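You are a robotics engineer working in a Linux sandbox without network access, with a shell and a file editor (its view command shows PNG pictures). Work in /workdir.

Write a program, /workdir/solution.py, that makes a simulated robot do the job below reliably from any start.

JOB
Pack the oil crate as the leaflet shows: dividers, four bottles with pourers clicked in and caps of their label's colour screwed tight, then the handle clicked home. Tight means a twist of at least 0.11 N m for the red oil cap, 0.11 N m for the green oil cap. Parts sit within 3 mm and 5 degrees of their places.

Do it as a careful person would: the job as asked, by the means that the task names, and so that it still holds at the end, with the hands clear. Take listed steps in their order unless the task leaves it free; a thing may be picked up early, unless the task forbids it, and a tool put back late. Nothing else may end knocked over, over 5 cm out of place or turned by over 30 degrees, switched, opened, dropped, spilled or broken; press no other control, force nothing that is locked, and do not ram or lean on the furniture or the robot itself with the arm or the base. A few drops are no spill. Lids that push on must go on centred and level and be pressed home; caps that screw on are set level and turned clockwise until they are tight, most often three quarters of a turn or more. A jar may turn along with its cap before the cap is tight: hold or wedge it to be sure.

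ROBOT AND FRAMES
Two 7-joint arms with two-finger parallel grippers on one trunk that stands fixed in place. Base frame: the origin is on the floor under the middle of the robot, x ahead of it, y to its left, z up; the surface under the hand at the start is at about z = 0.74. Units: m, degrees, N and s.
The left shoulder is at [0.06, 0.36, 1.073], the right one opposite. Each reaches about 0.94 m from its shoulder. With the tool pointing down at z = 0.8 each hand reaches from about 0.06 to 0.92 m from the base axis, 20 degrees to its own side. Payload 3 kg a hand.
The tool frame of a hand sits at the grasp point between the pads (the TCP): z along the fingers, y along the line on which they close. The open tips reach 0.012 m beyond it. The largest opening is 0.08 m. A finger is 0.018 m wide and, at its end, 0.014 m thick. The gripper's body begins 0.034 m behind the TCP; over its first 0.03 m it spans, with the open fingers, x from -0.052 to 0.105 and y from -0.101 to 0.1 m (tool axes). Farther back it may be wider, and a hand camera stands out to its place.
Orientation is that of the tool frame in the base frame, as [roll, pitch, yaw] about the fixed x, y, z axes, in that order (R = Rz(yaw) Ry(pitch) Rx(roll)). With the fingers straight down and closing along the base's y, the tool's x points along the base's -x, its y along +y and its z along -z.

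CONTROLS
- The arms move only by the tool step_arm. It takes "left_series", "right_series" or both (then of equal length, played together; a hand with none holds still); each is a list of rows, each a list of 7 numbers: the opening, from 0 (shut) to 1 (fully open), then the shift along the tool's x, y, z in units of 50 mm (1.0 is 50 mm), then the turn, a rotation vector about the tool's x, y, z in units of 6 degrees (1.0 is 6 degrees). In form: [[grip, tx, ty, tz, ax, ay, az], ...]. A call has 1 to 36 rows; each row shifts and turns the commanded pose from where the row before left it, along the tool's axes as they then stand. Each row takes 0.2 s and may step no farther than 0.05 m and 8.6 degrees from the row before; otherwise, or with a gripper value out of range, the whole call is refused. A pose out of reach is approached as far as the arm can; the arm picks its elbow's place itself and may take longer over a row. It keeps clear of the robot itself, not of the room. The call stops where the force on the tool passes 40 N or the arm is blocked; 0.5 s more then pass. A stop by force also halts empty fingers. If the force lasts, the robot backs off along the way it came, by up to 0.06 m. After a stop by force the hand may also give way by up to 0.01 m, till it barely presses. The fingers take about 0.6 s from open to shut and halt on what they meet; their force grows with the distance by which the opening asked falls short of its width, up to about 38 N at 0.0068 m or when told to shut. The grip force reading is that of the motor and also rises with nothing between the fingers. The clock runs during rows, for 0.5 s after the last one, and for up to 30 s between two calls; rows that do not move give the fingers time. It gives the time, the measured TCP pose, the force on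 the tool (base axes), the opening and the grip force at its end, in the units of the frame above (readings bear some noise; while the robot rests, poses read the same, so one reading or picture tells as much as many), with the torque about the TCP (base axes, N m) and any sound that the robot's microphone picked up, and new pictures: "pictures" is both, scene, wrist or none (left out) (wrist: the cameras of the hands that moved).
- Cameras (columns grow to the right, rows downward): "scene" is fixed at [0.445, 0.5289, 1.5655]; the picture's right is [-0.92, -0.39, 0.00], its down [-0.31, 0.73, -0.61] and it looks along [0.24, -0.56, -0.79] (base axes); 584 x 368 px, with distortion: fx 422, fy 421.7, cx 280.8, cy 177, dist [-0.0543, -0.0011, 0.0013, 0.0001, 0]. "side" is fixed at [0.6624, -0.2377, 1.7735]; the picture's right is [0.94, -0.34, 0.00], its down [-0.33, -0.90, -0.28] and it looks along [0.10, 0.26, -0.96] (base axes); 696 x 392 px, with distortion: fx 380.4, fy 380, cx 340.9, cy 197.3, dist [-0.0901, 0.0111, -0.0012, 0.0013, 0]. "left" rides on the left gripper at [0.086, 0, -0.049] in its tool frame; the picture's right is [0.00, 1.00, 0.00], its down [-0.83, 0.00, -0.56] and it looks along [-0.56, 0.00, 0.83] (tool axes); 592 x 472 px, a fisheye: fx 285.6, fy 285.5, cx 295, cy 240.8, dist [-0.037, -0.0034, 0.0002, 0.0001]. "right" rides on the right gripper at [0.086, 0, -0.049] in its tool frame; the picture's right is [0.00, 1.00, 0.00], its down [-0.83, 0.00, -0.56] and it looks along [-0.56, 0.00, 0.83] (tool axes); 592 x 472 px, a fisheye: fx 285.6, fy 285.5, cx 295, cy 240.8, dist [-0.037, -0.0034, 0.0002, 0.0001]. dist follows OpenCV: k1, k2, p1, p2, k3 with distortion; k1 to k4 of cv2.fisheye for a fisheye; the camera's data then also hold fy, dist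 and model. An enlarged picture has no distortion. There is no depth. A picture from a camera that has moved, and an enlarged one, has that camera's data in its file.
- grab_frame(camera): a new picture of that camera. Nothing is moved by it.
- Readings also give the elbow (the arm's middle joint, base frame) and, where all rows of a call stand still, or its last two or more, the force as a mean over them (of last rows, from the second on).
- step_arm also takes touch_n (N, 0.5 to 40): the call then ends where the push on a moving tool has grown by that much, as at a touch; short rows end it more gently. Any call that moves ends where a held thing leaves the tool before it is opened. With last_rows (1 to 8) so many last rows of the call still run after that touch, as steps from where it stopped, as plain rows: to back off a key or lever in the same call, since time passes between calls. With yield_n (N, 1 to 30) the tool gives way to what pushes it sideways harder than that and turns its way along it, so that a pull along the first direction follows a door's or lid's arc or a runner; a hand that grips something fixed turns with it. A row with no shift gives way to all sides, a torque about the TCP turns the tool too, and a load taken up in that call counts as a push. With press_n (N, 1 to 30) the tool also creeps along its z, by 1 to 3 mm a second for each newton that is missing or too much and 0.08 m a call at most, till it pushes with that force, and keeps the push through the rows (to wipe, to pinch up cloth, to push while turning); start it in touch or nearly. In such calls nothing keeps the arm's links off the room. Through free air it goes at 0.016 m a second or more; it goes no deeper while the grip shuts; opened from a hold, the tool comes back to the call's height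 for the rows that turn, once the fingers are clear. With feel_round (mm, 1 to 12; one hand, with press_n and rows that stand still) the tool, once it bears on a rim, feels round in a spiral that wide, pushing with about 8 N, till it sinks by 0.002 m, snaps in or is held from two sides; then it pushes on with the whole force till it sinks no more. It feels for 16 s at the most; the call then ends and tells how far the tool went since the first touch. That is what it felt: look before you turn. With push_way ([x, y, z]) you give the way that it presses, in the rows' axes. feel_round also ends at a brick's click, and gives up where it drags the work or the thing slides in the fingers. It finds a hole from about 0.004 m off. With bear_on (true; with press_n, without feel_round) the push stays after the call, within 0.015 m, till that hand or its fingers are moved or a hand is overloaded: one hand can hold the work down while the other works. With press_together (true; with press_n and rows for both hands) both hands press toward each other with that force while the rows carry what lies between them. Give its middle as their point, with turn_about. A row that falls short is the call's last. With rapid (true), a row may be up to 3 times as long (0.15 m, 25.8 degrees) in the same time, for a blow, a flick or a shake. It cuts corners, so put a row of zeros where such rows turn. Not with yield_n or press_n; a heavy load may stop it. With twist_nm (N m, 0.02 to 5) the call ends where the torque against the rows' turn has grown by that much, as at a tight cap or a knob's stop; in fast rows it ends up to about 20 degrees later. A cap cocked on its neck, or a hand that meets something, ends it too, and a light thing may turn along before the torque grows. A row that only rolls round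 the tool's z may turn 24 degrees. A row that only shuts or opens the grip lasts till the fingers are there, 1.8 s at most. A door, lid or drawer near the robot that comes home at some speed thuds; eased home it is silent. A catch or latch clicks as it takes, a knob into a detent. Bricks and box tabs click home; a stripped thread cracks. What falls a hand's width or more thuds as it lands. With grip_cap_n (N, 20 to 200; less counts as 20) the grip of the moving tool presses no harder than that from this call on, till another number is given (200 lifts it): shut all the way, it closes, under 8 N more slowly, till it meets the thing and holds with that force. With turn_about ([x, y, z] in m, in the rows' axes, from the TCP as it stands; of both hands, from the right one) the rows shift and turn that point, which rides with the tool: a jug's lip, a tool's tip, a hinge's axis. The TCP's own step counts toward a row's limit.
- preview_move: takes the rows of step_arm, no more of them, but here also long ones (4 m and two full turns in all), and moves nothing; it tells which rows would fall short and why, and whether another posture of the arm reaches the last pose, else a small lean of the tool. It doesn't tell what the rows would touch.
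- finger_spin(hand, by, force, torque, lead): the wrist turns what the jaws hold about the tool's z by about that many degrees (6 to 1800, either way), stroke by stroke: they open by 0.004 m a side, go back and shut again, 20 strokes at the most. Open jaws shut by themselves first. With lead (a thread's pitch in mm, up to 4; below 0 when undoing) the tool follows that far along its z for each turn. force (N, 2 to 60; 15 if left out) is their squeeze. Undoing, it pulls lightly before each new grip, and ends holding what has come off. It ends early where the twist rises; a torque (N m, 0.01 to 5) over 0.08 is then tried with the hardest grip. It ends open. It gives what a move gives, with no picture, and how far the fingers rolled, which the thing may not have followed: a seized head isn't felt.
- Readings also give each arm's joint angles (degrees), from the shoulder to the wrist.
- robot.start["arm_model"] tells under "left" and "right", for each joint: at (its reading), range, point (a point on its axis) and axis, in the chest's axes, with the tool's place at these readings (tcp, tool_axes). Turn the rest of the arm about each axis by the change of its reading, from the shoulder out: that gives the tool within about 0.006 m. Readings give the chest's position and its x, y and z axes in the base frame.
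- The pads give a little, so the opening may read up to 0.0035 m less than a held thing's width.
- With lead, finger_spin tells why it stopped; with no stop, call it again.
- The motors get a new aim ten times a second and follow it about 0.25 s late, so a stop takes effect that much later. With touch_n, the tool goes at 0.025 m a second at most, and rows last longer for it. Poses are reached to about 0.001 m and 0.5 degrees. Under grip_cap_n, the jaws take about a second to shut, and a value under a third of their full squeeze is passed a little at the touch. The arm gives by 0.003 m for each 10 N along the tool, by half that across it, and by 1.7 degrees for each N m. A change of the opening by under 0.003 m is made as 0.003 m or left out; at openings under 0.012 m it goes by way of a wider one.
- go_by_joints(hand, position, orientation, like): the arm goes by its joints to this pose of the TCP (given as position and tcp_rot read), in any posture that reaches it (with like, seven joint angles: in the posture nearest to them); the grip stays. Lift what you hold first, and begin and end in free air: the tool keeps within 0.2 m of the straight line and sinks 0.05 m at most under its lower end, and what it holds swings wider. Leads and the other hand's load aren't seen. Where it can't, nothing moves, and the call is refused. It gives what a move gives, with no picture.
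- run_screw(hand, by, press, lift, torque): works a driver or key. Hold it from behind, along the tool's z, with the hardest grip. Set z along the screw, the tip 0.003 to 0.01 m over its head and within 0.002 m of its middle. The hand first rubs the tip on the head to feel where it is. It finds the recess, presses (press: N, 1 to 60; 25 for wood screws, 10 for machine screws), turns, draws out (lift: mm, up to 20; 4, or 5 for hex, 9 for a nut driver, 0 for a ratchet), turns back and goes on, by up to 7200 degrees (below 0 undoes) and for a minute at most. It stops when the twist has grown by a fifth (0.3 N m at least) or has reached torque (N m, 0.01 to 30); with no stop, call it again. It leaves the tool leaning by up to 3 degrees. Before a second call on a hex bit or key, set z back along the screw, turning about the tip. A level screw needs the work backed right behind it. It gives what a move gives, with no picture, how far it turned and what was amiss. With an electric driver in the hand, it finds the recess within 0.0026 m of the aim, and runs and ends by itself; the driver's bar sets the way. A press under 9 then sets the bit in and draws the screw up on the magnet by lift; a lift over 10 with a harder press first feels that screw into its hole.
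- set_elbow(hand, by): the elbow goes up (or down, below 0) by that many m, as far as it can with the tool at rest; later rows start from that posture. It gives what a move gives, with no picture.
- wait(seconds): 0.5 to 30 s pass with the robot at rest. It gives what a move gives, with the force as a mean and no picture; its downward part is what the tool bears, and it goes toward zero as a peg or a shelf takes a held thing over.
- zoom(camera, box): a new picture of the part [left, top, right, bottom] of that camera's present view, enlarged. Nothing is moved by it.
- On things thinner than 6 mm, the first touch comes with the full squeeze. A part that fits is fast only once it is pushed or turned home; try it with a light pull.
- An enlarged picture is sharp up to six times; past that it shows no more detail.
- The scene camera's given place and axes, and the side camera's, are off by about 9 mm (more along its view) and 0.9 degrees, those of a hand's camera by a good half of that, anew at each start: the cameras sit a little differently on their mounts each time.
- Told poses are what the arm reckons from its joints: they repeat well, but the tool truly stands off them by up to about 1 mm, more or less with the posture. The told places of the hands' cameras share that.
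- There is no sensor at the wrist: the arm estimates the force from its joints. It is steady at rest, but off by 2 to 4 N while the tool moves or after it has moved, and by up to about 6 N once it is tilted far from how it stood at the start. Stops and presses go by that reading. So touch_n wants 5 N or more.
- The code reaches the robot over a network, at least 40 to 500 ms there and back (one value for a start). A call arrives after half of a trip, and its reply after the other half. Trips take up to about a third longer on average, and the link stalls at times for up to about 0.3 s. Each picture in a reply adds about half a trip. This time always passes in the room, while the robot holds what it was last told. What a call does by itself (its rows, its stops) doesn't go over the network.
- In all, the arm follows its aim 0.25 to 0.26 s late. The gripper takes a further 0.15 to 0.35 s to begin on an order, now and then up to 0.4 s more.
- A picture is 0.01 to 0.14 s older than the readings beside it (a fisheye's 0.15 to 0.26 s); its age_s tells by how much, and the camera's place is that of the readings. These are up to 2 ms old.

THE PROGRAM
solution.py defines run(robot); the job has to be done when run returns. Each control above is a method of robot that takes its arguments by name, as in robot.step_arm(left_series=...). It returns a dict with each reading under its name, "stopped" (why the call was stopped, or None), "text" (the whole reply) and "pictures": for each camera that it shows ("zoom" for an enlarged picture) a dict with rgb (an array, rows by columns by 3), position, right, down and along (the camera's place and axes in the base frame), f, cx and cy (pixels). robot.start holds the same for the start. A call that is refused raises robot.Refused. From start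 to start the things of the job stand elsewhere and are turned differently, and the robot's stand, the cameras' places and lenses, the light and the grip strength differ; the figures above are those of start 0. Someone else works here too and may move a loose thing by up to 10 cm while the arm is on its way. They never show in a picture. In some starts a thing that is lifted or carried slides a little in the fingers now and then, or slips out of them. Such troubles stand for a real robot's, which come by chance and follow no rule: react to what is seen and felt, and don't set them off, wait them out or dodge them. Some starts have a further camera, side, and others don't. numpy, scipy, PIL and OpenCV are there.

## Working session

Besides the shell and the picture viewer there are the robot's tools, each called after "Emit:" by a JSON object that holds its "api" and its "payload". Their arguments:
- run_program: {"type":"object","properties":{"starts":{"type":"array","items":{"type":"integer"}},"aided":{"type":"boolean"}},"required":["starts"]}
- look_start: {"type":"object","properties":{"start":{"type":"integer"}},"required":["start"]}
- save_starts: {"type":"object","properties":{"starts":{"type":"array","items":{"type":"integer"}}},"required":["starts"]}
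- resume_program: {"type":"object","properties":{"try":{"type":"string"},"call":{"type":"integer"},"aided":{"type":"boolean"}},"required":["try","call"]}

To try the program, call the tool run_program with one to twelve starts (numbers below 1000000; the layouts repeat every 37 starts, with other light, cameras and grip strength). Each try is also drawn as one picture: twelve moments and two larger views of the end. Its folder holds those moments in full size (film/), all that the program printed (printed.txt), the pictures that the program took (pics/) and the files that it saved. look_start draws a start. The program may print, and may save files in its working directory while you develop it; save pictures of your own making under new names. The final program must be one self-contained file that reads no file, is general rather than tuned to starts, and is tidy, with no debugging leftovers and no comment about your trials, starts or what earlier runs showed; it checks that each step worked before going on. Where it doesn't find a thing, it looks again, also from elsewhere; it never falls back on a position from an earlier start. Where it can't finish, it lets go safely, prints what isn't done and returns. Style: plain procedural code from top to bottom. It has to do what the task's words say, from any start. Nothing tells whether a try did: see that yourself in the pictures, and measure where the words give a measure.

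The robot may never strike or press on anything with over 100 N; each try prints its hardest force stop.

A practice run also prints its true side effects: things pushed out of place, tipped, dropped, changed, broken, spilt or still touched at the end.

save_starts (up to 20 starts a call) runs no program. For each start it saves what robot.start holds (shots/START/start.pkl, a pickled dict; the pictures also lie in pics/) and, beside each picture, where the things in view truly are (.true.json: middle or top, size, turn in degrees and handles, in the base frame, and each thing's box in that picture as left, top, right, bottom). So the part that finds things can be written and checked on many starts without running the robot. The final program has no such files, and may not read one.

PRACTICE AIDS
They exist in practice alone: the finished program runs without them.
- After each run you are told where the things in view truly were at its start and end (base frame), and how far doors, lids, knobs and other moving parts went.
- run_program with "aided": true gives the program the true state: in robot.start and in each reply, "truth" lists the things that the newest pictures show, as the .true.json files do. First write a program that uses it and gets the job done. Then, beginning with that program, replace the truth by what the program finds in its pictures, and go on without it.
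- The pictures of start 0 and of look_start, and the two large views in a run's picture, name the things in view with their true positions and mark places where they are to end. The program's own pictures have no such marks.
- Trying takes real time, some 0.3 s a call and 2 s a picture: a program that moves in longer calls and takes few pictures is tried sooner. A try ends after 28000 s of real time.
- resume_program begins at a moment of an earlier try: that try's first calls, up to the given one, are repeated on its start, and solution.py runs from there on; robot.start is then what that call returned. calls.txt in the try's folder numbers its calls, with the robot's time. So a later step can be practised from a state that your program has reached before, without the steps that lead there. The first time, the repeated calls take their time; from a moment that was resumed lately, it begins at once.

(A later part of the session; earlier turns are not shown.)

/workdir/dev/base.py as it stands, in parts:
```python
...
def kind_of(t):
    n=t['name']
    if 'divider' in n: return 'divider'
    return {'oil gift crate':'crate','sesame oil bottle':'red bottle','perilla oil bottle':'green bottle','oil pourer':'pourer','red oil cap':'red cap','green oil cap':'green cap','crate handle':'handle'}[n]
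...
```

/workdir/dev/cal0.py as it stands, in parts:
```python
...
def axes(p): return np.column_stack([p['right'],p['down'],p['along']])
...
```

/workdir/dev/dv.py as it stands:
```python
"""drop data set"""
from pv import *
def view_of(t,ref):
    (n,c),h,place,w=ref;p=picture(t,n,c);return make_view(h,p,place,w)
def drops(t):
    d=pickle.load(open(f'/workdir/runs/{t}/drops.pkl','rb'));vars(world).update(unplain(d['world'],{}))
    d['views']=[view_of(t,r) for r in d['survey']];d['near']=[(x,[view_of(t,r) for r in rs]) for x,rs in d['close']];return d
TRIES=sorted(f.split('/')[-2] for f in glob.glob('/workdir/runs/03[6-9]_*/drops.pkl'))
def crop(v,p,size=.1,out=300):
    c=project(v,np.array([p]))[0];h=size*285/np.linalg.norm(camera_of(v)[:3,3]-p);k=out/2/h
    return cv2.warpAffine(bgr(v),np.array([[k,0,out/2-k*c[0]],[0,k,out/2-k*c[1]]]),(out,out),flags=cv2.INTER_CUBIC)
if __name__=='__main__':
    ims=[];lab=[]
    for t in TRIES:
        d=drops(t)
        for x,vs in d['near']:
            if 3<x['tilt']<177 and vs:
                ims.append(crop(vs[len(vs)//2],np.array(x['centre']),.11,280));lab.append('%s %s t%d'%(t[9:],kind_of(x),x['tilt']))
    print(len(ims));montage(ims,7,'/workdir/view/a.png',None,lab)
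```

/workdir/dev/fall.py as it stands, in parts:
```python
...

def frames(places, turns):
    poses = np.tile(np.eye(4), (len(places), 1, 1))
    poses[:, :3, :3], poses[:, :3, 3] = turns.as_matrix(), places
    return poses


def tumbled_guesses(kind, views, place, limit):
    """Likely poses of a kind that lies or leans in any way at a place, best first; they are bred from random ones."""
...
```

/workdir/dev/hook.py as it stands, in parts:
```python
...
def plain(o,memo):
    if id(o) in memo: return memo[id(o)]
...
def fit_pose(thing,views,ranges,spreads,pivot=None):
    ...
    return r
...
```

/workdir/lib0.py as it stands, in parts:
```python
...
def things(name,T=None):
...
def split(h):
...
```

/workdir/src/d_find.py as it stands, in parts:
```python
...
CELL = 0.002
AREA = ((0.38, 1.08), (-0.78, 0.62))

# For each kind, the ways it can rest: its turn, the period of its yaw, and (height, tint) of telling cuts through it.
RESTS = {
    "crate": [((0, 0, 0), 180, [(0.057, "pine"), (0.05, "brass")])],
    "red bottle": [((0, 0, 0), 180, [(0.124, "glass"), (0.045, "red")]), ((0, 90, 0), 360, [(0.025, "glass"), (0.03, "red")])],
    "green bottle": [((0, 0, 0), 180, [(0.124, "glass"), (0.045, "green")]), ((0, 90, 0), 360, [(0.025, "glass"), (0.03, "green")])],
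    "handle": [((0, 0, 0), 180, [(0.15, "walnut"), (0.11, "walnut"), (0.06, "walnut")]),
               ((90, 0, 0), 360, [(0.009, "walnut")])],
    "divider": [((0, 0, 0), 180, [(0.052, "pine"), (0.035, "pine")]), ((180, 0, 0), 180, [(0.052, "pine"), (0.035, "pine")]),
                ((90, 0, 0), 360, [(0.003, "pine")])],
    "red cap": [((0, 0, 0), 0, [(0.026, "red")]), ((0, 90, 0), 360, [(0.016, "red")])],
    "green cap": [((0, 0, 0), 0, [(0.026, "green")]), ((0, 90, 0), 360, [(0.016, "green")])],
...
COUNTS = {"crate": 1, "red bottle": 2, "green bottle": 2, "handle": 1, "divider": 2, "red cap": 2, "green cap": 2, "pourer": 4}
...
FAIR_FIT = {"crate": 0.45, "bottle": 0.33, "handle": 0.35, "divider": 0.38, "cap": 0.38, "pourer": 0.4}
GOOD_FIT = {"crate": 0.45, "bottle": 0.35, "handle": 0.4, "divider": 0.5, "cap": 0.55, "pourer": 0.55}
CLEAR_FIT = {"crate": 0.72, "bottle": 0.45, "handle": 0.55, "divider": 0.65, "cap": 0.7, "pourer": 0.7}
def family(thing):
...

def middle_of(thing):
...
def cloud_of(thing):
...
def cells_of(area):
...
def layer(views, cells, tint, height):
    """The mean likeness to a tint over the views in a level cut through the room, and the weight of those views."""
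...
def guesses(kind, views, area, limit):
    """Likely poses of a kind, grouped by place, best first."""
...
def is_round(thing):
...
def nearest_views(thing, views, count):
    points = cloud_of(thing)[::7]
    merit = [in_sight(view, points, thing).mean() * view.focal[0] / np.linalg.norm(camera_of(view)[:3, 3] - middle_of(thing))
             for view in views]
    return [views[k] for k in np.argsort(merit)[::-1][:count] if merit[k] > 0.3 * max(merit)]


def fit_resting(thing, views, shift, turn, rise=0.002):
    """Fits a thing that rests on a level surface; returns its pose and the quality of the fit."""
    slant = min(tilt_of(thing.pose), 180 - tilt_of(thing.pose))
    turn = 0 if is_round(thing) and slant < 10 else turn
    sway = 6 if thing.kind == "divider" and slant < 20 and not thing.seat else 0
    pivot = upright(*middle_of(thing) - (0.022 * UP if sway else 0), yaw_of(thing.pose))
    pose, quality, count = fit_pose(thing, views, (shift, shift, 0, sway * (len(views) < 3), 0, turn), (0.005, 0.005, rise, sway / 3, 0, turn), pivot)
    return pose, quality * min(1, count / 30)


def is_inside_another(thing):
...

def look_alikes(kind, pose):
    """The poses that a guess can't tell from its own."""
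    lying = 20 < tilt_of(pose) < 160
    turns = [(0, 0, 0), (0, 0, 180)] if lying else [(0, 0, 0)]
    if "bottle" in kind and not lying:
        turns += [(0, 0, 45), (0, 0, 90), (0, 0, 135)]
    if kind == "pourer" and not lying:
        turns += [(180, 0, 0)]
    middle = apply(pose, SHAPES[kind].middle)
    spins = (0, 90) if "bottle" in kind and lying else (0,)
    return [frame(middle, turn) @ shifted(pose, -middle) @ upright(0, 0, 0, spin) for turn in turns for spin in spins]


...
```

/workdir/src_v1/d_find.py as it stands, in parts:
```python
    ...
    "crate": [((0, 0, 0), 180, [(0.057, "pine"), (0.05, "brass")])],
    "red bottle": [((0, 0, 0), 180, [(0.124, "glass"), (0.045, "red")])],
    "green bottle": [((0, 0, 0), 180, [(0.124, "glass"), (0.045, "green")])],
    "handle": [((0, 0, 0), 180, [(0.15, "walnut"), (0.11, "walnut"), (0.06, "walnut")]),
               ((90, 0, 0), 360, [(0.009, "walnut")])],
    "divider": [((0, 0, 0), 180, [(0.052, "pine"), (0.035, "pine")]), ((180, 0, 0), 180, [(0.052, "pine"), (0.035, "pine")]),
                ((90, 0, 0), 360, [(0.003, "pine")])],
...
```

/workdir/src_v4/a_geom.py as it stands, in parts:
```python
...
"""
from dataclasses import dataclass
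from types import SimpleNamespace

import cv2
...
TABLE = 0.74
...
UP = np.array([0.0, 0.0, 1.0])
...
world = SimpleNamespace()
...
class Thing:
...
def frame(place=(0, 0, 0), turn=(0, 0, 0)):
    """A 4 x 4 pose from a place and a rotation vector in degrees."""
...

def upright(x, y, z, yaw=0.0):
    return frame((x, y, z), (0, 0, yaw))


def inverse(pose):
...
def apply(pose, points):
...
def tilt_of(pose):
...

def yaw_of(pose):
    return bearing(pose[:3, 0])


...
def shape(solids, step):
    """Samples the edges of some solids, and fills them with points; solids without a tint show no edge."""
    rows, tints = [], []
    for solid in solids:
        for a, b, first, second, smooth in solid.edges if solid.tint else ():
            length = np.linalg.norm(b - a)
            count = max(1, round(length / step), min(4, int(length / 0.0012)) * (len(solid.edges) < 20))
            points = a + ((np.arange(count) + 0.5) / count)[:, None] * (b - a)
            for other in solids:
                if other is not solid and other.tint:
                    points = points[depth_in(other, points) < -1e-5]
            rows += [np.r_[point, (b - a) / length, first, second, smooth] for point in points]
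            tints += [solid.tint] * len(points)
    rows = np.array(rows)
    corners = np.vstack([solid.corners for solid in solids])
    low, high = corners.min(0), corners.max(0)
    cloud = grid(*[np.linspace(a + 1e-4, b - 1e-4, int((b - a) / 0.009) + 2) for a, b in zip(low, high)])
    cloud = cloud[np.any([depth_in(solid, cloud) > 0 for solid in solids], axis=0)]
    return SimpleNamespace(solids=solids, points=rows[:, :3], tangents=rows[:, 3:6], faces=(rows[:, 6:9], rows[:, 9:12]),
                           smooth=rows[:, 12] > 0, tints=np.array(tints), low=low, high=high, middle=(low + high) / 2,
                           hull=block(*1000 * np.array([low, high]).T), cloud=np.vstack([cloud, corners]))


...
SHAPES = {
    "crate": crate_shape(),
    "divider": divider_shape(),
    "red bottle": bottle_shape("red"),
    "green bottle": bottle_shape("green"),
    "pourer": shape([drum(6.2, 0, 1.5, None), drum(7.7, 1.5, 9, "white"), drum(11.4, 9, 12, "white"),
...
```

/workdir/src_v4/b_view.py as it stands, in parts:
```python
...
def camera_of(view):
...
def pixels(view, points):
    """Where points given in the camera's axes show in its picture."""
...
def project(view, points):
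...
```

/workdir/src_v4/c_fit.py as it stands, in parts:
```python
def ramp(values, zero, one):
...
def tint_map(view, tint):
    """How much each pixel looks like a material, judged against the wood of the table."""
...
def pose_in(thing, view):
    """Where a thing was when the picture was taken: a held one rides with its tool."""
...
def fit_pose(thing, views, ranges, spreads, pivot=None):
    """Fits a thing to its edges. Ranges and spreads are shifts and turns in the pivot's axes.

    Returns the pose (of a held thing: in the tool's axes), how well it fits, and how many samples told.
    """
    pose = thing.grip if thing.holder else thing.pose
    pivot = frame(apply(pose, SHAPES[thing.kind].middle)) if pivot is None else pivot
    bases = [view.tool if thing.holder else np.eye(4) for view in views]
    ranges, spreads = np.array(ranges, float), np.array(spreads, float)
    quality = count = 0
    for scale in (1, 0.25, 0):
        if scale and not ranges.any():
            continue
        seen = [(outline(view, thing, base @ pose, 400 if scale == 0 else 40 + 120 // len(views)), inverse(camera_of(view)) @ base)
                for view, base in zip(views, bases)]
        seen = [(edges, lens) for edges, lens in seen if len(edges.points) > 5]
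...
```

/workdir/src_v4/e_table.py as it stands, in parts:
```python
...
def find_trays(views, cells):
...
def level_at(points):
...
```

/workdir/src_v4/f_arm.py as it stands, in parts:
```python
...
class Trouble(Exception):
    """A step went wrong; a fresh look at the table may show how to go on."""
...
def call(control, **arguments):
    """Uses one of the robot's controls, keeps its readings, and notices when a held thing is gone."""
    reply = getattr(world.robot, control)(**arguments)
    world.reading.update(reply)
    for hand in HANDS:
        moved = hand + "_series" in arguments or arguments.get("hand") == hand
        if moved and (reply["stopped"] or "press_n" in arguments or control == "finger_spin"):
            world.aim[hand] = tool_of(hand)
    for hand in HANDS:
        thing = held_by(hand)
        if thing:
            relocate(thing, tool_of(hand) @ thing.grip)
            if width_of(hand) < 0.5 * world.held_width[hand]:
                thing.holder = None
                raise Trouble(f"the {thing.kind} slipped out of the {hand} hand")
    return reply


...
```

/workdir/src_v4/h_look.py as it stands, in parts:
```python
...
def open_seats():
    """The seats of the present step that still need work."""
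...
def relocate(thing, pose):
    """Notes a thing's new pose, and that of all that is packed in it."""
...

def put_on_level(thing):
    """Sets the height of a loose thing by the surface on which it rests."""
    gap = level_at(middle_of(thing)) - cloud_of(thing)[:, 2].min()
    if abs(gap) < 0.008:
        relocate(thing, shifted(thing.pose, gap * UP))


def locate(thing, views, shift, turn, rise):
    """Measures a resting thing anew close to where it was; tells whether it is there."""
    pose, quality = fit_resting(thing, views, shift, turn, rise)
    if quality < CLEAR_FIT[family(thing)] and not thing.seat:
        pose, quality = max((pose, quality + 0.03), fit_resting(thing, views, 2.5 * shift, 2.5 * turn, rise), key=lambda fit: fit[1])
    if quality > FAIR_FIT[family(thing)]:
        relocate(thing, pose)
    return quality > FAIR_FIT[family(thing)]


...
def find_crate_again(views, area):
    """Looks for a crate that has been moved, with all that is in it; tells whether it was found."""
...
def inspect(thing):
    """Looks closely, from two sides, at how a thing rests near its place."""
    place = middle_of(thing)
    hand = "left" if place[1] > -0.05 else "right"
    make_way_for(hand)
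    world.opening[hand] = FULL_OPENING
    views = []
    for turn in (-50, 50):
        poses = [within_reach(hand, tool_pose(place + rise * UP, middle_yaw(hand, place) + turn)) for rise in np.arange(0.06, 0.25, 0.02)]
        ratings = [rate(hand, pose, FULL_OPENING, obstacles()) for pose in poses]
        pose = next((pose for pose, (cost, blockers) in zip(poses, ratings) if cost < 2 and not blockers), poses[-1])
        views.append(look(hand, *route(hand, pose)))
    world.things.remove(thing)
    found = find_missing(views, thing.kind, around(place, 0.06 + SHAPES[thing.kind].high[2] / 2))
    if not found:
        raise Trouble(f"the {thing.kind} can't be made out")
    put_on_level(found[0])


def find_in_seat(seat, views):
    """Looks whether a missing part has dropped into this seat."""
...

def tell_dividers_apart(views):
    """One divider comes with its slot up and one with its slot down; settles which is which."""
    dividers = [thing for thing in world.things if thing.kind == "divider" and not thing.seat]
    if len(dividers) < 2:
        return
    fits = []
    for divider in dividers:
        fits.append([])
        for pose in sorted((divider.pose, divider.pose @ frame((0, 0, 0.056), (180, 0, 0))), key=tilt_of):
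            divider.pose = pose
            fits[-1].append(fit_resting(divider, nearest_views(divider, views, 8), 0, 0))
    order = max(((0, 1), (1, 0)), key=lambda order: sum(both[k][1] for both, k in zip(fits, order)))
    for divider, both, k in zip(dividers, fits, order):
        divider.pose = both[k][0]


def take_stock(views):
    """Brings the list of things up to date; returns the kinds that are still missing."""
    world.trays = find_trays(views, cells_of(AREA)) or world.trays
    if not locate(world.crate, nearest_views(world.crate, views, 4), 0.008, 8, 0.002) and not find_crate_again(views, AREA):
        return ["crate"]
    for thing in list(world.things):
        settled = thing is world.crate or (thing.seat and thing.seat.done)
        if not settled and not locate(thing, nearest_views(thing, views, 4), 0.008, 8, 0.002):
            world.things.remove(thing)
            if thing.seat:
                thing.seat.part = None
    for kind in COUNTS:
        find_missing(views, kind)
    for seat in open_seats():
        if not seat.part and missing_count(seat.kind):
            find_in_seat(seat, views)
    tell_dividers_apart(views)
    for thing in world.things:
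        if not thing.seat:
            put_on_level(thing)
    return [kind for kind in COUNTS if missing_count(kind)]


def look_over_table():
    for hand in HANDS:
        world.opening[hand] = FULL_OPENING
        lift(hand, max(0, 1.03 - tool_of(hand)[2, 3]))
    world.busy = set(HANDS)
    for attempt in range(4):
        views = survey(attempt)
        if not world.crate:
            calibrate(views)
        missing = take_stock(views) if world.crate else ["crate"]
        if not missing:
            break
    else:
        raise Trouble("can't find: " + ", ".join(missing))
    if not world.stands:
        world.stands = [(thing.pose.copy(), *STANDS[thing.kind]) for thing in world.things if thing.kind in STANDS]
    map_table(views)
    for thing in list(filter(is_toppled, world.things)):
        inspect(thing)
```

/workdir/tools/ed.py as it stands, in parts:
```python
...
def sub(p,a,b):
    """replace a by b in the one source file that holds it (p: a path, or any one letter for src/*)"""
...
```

```bash
cd /workdir && PYTHONPATH=tools python - <<'E'
from ed import sub
import re
# ---- shapes
sub('x','''smooth=rows[:, 12] > 0, tints=np.array(tints), low=low, high=high, middle=(low + high) / 2,
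                           hull=''','''smooth=rows[:, 12] > 0, tints=np.array(tints), main_tint=max(sorted(set(tints)), key=tints.count),
                           low=low, high=high, middle=(low + high) / 2, hull=''')
sub('x','''def upright(x, y, z, yaw=0.0):''','''def frames(places, turns):
    poses = np.tile(np.eye(4), (len(places), 1, 1))
    poses[:, :3, :3], poses[:, :3, 3] = turns.as_matrix(), places
    return poses


def upright(x, y, z, yaw=0.0):''')
sub('x','''def yaw_of(pose):''','''def slant_of(pose):
    return min(tilt_of(pose), 180 - tilt_of(pose))


def yaw_of(pose):''')
sub('x','''    bases = [view.tool if thing.holder else np.eye(4) for view in views]''','''    bases = [pose_in(thing, view) @ inverse(pose) for view in views]''')
sub('x','''    "red bottle": [((0, 0, 0), 180, [(0.124, "glass"), (0.045, "red")]), ((0, 90, 0), 360, [(0.025, "glass"), (0.03, "red")])],
    "green bottle": [((0, 0, 0), 180, [(0.124, "glass"), (0.045, "green")]), ((0, 90, 0), 360, [(0.025, "glass"), (0.03, "green")])],
    "handle": [((0, 0, 0), 180, [(0.15, "walnut"), (0.11, "walnut"), (0.06, "walnut")]),
               ((90, 0, 0), 360, [(0.009, "walnut")])],
    "divider": [((0, 0, 0), 180, [(0.052, "pine"), (0.035, "pine")]), ((180, 0, 0), 180, [(0.052, "pine"), (0.035, "pine")]),
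                ((90, 0, 0), 360, [(0.003, "pine")])],
''','''    "red bottle": [((0, 0, 0), 180, [(0.124, "glass"), (0.045, "red")])],
    "green bottle": [((0, 0, 0), 180, [(0.124, "glass"), (0.045, "green")])],
    "handle": [((0, 0, 0), 180, [(0.15, "walnut"), (0.11, "walnut"), (0.06, "walnut")])],
    "divider": [((0, 0, 0), 180, [(0.052, "pine"), (0.035, "pine")]), ((180, 0, 0), 180, [(0.052, "pine"), (0.035, "pine")])],
''')
sub('x',"# For each kind, the ways it can rest:","# For each kind, the usual ways for it to rest:")
sub('x','''    slant = min(tilt_of(thing.pose), 180 - tilt_of(thing.pose))
''','''    slant = slant_of(thing.pose)
''')
s=open('src/d_find.py').read()
i=s.index('def look_alikes')
s=s[:i]+'''def turned_in_place(kind, pose, turn):
    """The pose after a turn about the thing's middle, in its own axes."""
    return pose @ frame(SHAPES[kind].middle, turn) @ frame(-SHAPES[kind].middle)


def look_alikes(kind, pose):
    """The poses that a guess can't tell from its own."""
    if "bottle" in kind:
        turns = [(0, 0, 45), (0, 0, 90), (0, 0, 135)]
    elif slant_of(pose) > 20:
        turns = [180 * pose[2, :3]]
    else:
        turns = [(180, 0, 0)] * (kind == "pourer")
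    return [pose] + [turned_in_place(kind, pose, turn) for turn in turns]


def judge(kind, poses, views):
    """Fits each guess at one place, and returns the best as a thing with the quality of its fit."""
    best, best_quality = None, -1
    for pose in poses:
        thing = Thing(kind, pose)
        if is_inside_another(thing):
            continue
        turn = 8 if kind in ("crate", "divider", "handle") else 25
        thing.pose, quality = fit_resting(thing, nearest_views(thing, views, 4), 0.008, turn)
        quality += 0.04 * (tilt_of(pose) < 10 and is_round(thing))
        if quality > best_quality and not is_inside_another(thing):
            best, best_quality = thing, quality
    return best, best_quality


def resting_fits(views, kind, area, hints):
    """Things of a kind that rest in a usual way, or as hinted, each with the quality of its fit."""
    for pose in hints:
        yield judge(kind, [pose], views)
    for poses in guesses(kind, views, area, 2 * missing_count(kind) + 5):
        yield judge(kind, [alike for pose in poses for alike in look_alikes(kind, pose)], views)


def unexplained(view, tints):
    """A copy of the view in which the known things speak neither for these tints nor much against them."""
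    maps = {tint: tint_map(view, tint).copy() for tint in tints}
    for thing in world.things:
        for solid in SHAPES[thing.kind].solids:
            spots = project(view, apply(pose_in(thing, view), solid.corners))
            for likeness in maps.values():
                cv2.fillConvexPoly(likeness, cv2.convexHull(spots.astype(np.int32)), 0.25)
    return SimpleNamespace(**{**vars(view), "maps": maps})


def likely_places(views, model, area, limit):
    """Places above the table where a patch of the model's main tint stands out, best first."""
    cells, heights = cells_of(area), TABLE + np.arange(0.005, 0.13, 0.01)
    patch = (min(12, int(model.high[2] / 2 / CELL)),) * 2
    layers = [layer(views, cells, model.main_tint, height)[0] for height in heights]
    merit = np.array([cv2.blur(cut, patch) - 0.8 * cv2.blur(cut, (6 * patch[0],) * 2) for cut in layers])
    for _ in range(limit):
        level, *top = np.unravel_index(merit.argmax(), merit.shape)
        yield cells[tuple(top)] + heights[level] * UP
        merit[:, np.linalg.norm(cells - cells[tuple(top)], axis=2) < 0.06] = -1


def silhouette_scores(model, views, poses, gap):
    """For many poses at once: how well the tints show just inside the model's contours, and not just outside."""
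    pick = np.flatnonzero(model.tints != "any")[::len(model.points) // (150 if model.smooth.any() else 60)]
    points, faces = model.points[pick], [face[pick] for face in model.faces]
    outward = gap * sum(faces) / np.linalg.norm(sum(faces), axis=1)[:, None]
    sides = [np.c_[points + side * outward, np.ones(len(points))].astype(np.float32) for side in (-1, 1)]
    scores = []
    for view in views:
        seen = (inverse(camera_of(view)) @ poses)[:, :3].astype(np.float32)
        eyes = -np.einsum("nij,ni->nj", seen[:, :, :3], seen[:, :, 3])
        first, second = [eyes @ face.T > (points * face).sum(1) for face in faces]
        for tint, likeness in view.maps.items():
            rows, columns = np.nonzero((first != second) & (model.tints[pick] == tint))
            spots = [pixels(view, (side @ seen.swapaxes(1, 2))[rows, columns])[:, ::-1] for side in sides]
            inner, outer = [likeness[tuple(np.rint(spot).astype(int).clip(0, np.array(likeness.shape) - 1).T)] for spot in spots]
            scores.append(np.bincount(rows, inner * (1 - 0.8 * outer), len(poses)) / (np.bincount(rows, minlength=len(poses)) + 1))
    lowest = (poses[:, 2, :3] @ model.cloud[::5].T).min(1) + poses[:, 2, 3]
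    return np.mean(scores, axis=0) * ramp(lowest - TABLE, -0.02, -0.003)


def breed_pose(model, views, place):
    """The best pose of a model at a place and its score, bred from random ones by ever smaller changes."""
    dice, count, brood = np.random.default_rng(0), 6000, 20
    points = model.points[model.tints == model.main_tint]
    anchors = points.mean(0) + 0.8 * dice.random((count, 1)) ** 2 * (dice.choice(points, count) - points.mean(0))
    turns = Rotation.from_quat(dice.normal(size=(count, 4)))
    poses = frames(dice.normal(place, 0.008, (count, 3)) - turns.apply(anchors), turns)
    scores = silhouette_scores(model, views, poses, 0.007)
    for kept, spread in zip((200, 120, 80, 60, 40, 30, 20, 20), np.geomspace(1, 0.2, 8)):
        poses = np.repeat(poses[np.argsort(-scores)[:kept]], brood, axis=0)
        changes = spread * dice.normal(size=(len(poses), 6))
        changes[::brood] = 0
        poses = poses @ frames(model.middle + 0.006 * changes[:, :3], Rotation.from_rotvec(0.2 * changes[:, 3:])) @ frame(-model.middle)
        scores = silhouette_scores(model, views, poses, 0.002 + 0.005 * spread)
        best = scores.reshape(kept, brood).argmax(1) + brood * np.arange(kept)
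        poses, scores = poses[best], scores[best]
    return poses[scores.argmax()], scores.max()


def fit_freely(thing, views):
    """Fits a thing that may lie or lean in any way; returns the quality of the fit, less a handicap for that freedom."""
    spin = 0 if is_round(thing) else 1
    for ranges in ((0.005, 0.005, 0.005, 0, 0, 0), (0, 0, 0, 8, 8, 12 * spin), (0,) * 6):
        pivot = thing.pose @ frame(SHAPES[thing.kind].middle)
        thing.pose, quality, count = fit_pose(thing, views, ranges, (0.005, 0.005, 0.005, 5, 5, 5 * spin), pivot)
    return quality * min(1, count / 30) - 0.06


def fallen_fits(views, kind, area):
    """Things of a kind that lie or lean in any way, each with the quality of its fit."""
    model = SHAPES[kind]
    masked = [unexplained(view, set(model.tints) - {"any"}) for view in views]
    bred = [breed_pose(model, nearest_views(Thing(kind, frame(place - model.middle)), masked, 5) or masked, place)
            for place in likely_places(masked, model, area, 8)]
    for pose, _ in sorted(bred, key=lambda both: -both[1])[:3]:
        for alike in look_alikes(kind, pose) if "bottle" in kind else (pose, turned_in_place(kind, pose, (180, 0, 0))):
            thing = Thing(kind, alike)
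            yield thing, fit_freely(thing, nearest_views(thing, views, 5))


def around(place, reach):
    return [(middle - reach, middle + reach) for middle in place[:2]]


def missing_count(kind):
    return COUNTS[kind] - sum(thing.kind == kind for thing in world.things)


def accept(fits, least):
    for thing, quality in sorted(fits, key=lambda fit: -fit[1]):
        if thing and quality > least[family(thing)] and missing_count(thing.kind) and not is_inside_another(thing):
            world.things.append(thing)


def find_missing(views, kind, area=AREA, hints=()):
    """Looks in the views for the things of a kind that aren't known; adds and returns those found.

    A big part that fits a usual rest only fairly may in truth have fallen, so the better fit decides.
    """
    known, fits = len(world.things), []
    for fit in resting_fits(views, kind, area, hints) if missing_count(kind) else ():
        fits.append(fit)
        accept([fit], CLEAR_FIT)
        if not missing_count(kind):
            break
    if kind.split()[-1] in ("cap", "pourer"):
        accept(fits, GOOD_FIT)
    if missing_count(kind) and kind != "crate":
        fits += fallen_fits(views, kind, area)
    accept(fits, GOOD_FIT)
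    return world.things[known:]
'''
open('src/d_find.py','w').write(s)
sub('x','''    gap = level_at(middle_of(thing)) - cloud_of(thing)[:, 2].min()
    if abs(gap) < 0.008:''','''    points = cloud_of(thing)
    lowest = points[:, 2].min()
    gap = level_at(points[points[:, 2] < lowest + 0.002].mean(0)) - lowest
    if abs(gap) < (0.008 if is_round(thing) else 0.004):''')
s=open('src/h_look.py').read()
i=s.index('def tell_dividers_apart');j=s.index('def look_over_table')
s=s[:i]+'''def tell_dividers_apart(views):
    """Settles which way up the standing dividers are; where their slots hardly show, they are as the open seats want them."""
    dividers = [thing for thing in world.things if thing.kind == "divider" and not thing.seat and slant_of(thing.pose) < 20]
    wanted = {tilt_of(seat.pose) > 90 for seat in world.seats if seat.kind == "divider" and not seat.part}
    fits = []
    for divider in dividers:
        fits.append([])
        for pose in (divider.pose, turned_in_place("divider", divider.pose, (180, 0, 0))):
            divider.pose = pose
            fits[-1].append(fit_resting(divider, nearest_views(divider, views, 8), 0, 0))

    def merit(choice):
        return sum(quality for _, quality in choice) + 0.05 * len(wanted & {tilt_of(pose) > 90 for pose, _ in choice})

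    for divider, (pose, _) in zip(dividers, max(product(*fits), key=merit)):
        divider.pose = pose


def take_stock(views):
    """Brings the list of things up to date; returns the kinds that are still missing."""
    world.trays = find_trays(views, cells_of(AREA)) or world.trays
    if not locate(world.crate, nearest_views(world.crate, views, 4), 0.008, 8, 0.002) and not find_crate_again(views, AREA):
        return ["crate"]
    unsure = []
    for thing in world.things:
        if thing is not world.crate and not (thing.seat and thing.seat.done):
            if not locate(thing, nearest_views(thing, views, 4), 0.008, 8, 0.002, FAIR_FIT if thing.seat else CLEAR_FIT):
                unsure.append(thing)
    for thing in unsure:
        forget(thing)
    for seat in open_seats():
        if not seat.part and missing_count(seat.kind):
            find_in_seat(seat, views)
    for kind in COUNTS:
        find_missing(views, kind, hints=[thing.pose for thing in unsure if thing.kind == kind])
    tell_dividers_apart(views)
    for thing in world.things:
        if not thing.seat:
            put_on_level(thing)
    return [kind for kind in COUNTS if missing_count(kind)]


'''+s[j:]
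open('src/h_look.py','w').write(s)
sub('x','''def locate(thing, views, shift, turn, rise):''','''def locate(thing, views, shift, turn, rise, least=FAIR_FIT):''')
sub('x','''    if quality > FAIR_FIT[family(thing)]:
        relocate(thing, pose)
    return quality > FAIR_FIT[family(thing)]''','''    if quality > least[family(thing)]:
        relocate(thing, pose)
    return quality > least[family(thing)]''')
sub('x','''def put_on_level(thing):''','''def forget(thing):
    world.things.remove(thing)
    if thing.seat:
        thing.seat.part = None


def put_on_level(thing):''')
sub('x','''    world.things.remove(thing)
    found = find_missing(views, thing.kind, around''','''    forget(thing)
    found = find_missing(views, thing.kind, around''')
sub('x','''                thing.holder = None
                raise Trouble(f"the {thing.kind} slipped''','''                thing.holder = None
                if thing is not world.crate:
                    forget(thing)
                raise Trouble(f"the {thing.kind} slipped''')
sub('x','from dataclasses import dataclass\n','from dataclasses import dataclass\nfrom itertools import product\n')
E
grep -n "find_in_seat" -B3 -A12 src/h_look.py | sed -n 1,20p
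cat > dev/t29.py <<'E'
"""take_stock on the drop data set"""
from dv import *
for t in (sys.argv[1:] or TRIES):
    d=drops(t);t0=time.time();m=take_stock(d['views']);out=[]
    T=[x for x in d['truth'] if 'tray' not in x['name'] and 'leaflet' not in x['name']]
    for th in world.things:
        c=min([x for x in T if kind_of(x)==th.kind],key=lambda x:np.linalg.norm(x['centre']-middle_of(th)));e=(middle_of(th)-c['centre'])*1e3
        if abs(e).max()>2.5 or abs(tilt_of(th.pose)-c['tilt'])>4: out.append('%s %s t%.0f/%.0f'%(th.kind,e.round(1),tilt_of(th.pose),c['tilt']))
    print(t,'%.0fs'%(time.time()-t0),'missing',m,out,flush=True)
    exec(open('hook.py').read().split('def plain')[1].split('def unplain')[0].join(['def plain','']))
    pickle.dump(plain({k:v for k,v in vars(world).items() if k not in('robot','reading')},{}),open(f'/workdir/runs/{t}/state9999.pkl','wb'))
E
cd dev; (python t29.py 036_start{13,14,15,16,19,2} > /tmp/a.txt 2>&1 &  python t29.py 036_start{20,3,4,5,7,8} > /tmp/b.txt 2>&1; wait); cat /tmp/a.txt /tmp/b.txt
```

```text
147-    put_on_level(found[0])
148-
149-
150:def find_in_seat(seat, views):
151-    """Looks whether a missing part has dropped into this seat."""
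152-    thing, fits = Thing(seat.kind, None, seat=seat), []
153-    for height in (0, 0.005, 0.01, 0.015):
154-        thing.pose = shifted(seat_pose(seat), height * UP)
155-        fits.append(fit_resting(thing, nearest_views(thing, views, 4), 0.002, 2, 0.003))
156-    thing.pose, quality = max(fits, key=lambda fit: fit[1])
157-    if quality > GOOD_FIT[family(thing)]:
158-        seat.part = thing
159-        world.things.append(thing)
160-
161-
162-def tell_dividers_apart(views):
--
191-        forget(thing)
192-    for seat in open_seats():
193-        if not seat.part and missing_count(seat.kind):
036_start13 84s missing [] ['divider [ 0.4 -1.  -2.5] t85/83']
036_start14 79s missing ['pourer'] ['handle [ 0.2 -1.1  3. ] t0/2', 'divider [-3.5  0.4  0. ] t1/8']
036_start15 53s missing [] ['green cap [-1.5  0.7  0. ] t0/180']
036_start16 47s missing [] ['green cap [-0.2 -2.6  0. ] t0/0']
036_start19 10s missing [] []
036_start2 16s missing [] []
036_start20 61s missing [] []
036_start3 80s missing [] ['handle [-0.3  1.  -0.5] t58/123', 'green cap [ 1.4  1.8 -1. ] t0/90']
036_start4 58s missing ['pourer'] ['divider [3.5 0.6 0.1] t2/10']
036_start5 24s missing [] []
036_start7 43s missing [] ['handle [  71.3 -384.    20. ] t93/90']
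036_start8 32s missing ['pourer'] ['divider [-2.1 -0.3  0. ] t1/172', 'red cap [-0.4 -0.4  0. ] t0/180']
```

```bash
cd /workdir; wc -l src/*.py; cat src/f_arm.py
```

```text
  220 src/a_geom.py
   81 src/b_view.py
  245 src/c_fit.py
  301 src/d_find.py
   66 src/e_table.py
  196 src/f_arm.py
  185 src/g_plan.py
  222 src/h_look.py
  446 src/i_job.py
 1962 total


# ---------------------------------------------------------------- moving the arms

HOME = {"left": (0.45, 0.45, 1.08), "right": (0.45, -0.45, 1.08)}
SIDE = {"left": 1, "right": -1}
FINGERS_DOWN = frame(turn=(0, 180, 0))
FULL_OPENING = 0.08


class Trouble(Exception):
    """A step went wrong; a fresh look at the table may show how to go on."""


def tool_of(hand):
    pose = frame(world.reading[hand + "_position"])
    pose[:3, :3] = Rotation.from_euler("xyz", world.reading[hand + "_tcp_rot"], degrees=True).as_matrix()
    return pose


def width_of(hand):
    return world.reading[hand + "_gripper_width"]


def held_by(hand):
    return next((thing for thing in world.things if thing.holder == hand), None)


def call(control, **arguments):
    """Uses one of the robot's controls, keeps its readings, and notices when a held thing is gone."""
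    reply = getattr(world.robot, control)(**arguments)
    world.reading.update(reply)
    for hand in HANDS:
        moved = hand + "_series" in arguments or arguments.get("hand") == hand
        if moved and (reply["stopped"] or "press_n" in arguments or control == "finger_spin"):
            world.aim[hand] = tool_of(hand)
    for hand in HANDS:
        thing = held_by(hand)
        if thing:
            relocate(thing, tool_of(hand) @ thing.grip)
            if width_of(hand) < 0.5 * world.held_width[hand]:
                thing.holder = None
                if thing is not world.crate:
                    forget(thing)
                raise Trouble(f"the {thing.kind} slipped out of the {hand} hand")
    return reply


def tool_pose(place, yaw, lean=(0, 0, 0)):
    """At yaw 0 the fingers close along y with the camera toward the robot; lean is a level rotation vector."""
    return frame(place, lean) @ upright(0, 0, 0, yaw) @ FINGERS_DOWN


def middle_yaw(hand, place):
    """The yaw at which the wrist's last joint is in the middle of its range."""
    return bearing(place - SHOULDER[hand]) - 45 * SIDE[hand]


def angles_of(hand, pose):
    axis = np.cross(-UP, pose[:3, 2])
    lean = axis / (np.linalg.norm(axis) + 1e-12) * (180 - tilt_of(pose))
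    middle = middle_yaw(hand, pose[:3, 3])
    return middle + wrap(yaw_of(frame(turn=-lean) @ pose @ FINGERS_DOWN) - middle), lean


def spare_reach(hand, pose):
    """How much farther from the shoulder the wrist could be."""
    along = pose[:3, 2]
    flange = pose[:3, 3] - 0.207 * along - SHOULDER[hand]
    return 0.719 - np.hypot(flange @ along, np.linalg.norm(np.cross(flange, along)) - 0.088)


def steps_between(hand, start, goal, stride):
    (yaw, lean), (last_yaw, last_lean) = angles_of(hand, start), angles_of(hand, goal)
    way = goal[:3, 3] - start[:3, 3]
    count = int(max(np.linalg.norm(way) / stride, (abs(last_yaw - yaw) + np.linalg.norm(last_lean - lean)) / 8)) + 1
    return [tool_pose(start[:3, 3] + part * way, yaw + part * (last_yaw - yaw), lean + part * (last_lean - lean))
            for part in np.arange(1, count + 1) / count]


def still(hand, count):
    return [[world.opening[hand] / FULL_OPENING, 0, 0, 0, 0, 0, 0]] * count


def turning(hand, step, count):
    """Rows that each roll the tool by so many degrees, clockwise as it looks along its fingers."""
    return [[world.opening[hand] / FULL_OPENING, 0, 0, 0, 0, 0, step / 6]] * count


def rows_along(hand, poses):
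    steps = [inverse(last) @ pose for last, pose in zip([world.aim[hand]] + poses, poses)]
    return [[float(value) for value in (world.opening[hand] / FULL_OPENING, *step[:3, 3] / 0.05, *turn_of(step) / 6)] for step in steps]


def poses_through(hand, goals, stride):
    """Steps that lead from the present aim through the poses, with a pause at each corner."""
    poses = []
    for goal in goals:
        poses += poses[-1:] + steps_between(hand, poses[-1] if poses else world.aim[hand], goal, stride)
    return poses


def rows_through(hand, goals, stride=0.04):
    return rows_along(hand, poses_through(hand, goals, stride))


def play(series, pictures="none", **options):
    """Plays rows for one hand or both; returns the last reply."""
    count = max(map(len, series.values()))
    for first in range(0, count, 36):
        parts = {hand: (rows + still(hand, count))[:count][first:first + 36] for hand, rows in series.items()}
        for hand, rows in parts.items():
            for row in np.array(rows):
                world.aim[hand] = world.aim[hand] @ frame(0.05 * row[1:4], 6 * row[4:])
        reply = call("step_arm", **{hand + "_series": rows for hand, rows in parts.items()}, **options,
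                     pictures=pictures if first + 36 >= count else "none")
        if reply["stopped"] and not options:
            raise Trouble(f"the arm was stopped: {reply['stopped']}")
        if reply["stopped"]:
            break
    return reply


def is_at(hand, goal, place_within, turn_within):
    miss = inverse(tool_of(hand)) @ goal
    return abs(miss[:3, 3]).max() < place_within and abs(turn_of(miss)).max() < turn_within


def move(hand, *goals, stride=0.04, pictures="none"):
    """Moves through the poses and makes sure that the last one is reached.

    Rows are relative, so the aim kept here is drawn halfway toward the reading each time, lest it drift.
    """
    for _ in range(3):
        reply = play({hand: rows_through(hand, goals, stride) + still(hand, 2 * (pictures != "none"))}, pictures)
        if not goals or is_at(hand, goals[-1], 0.0025, 1.2):
            drift = inverse(world.aim[hand]) @ tool_of(hand)
            world.aim[hand] = world.aim[hand] @ frame(drift[:3, 3] / 2, turn_of(drift) / 2)
            return reply
        world.aim[hand], goals = tool_of(hand), goals[-1:]
    raise Trouble(f"the {hand} arm doesn't reach its aim")


def move_exactly(hand, goal):
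    for _ in range(4):
        move(hand, goal)
        if is_at(hand, goal, 0.0006, 0.35):
            break


def can_reach(hand, *goals):
    poses = poses_through(hand, goals, 0.04)
    rows = rows_along(hand, poses[::-(len(poses) // 36 + 1)][::-1])
    return "short" not in world.robot.preview_move(**{hand + "_series": rows})["text"]


def feel(hand, by, force):
    """Moves slowly till something is touched; tells whether it was."""
    return bool(play({hand: rows_through(hand, [shifted(world.aim[hand], by)], 0.004)}, touch_n=force)["stopped"])


def lift(hand, height):
    play({hand: rows_through(hand, [shifted(world.aim[hand], height * UP)], 0.02)})


def is_held_up(hand):
    return tool_of(hand)[2, 3] - world.aim[hand][2, 3] > 0.0016


def wiggle(hand):
    """Slides the tool round in a small level spiral and back to its middle."""
    spiral = [shifted(world.aim[hand], 0.000125 * k * heading(40 * k)) for k in (*range(4, 25), 12, 0)]
    play({hand: rows_along(hand, spiral)})


def set_opening(hand, opening):
    world.opening[hand] = min(opening, FULL_OPENING)
    play({hand: still(hand, 1)})


def view_from(hand, picture):
    return make_view(hand, picture, world.reading[hand + "_position"], width_of(hand))


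def look(hand, *goals):
    """Moves through the poses, if any, and takes a picture at rest."""
    return view_from(hand, move(hand, *goals, pictures="wrist")["pictures"][hand])


def enlarge(view, points):
    """A new, enlarged picture of these points from where the view was taken."""
    spots, size = project(view, points), vec(*view.image.shape[1::-1])
    half = np.clip(np.ptp(spots, axis=0).max() / 2 + 12, 140, 200)
    middle = np.clip((spots.min(0) + spots.max(0)) / 2, half, size - half)
    box = [int(value) for value in (*(middle - half), *(middle + half))]
    return view_from(view.hand, call("zoom", camera=view.hand, box=box)["pictures"]["zoom"])
```

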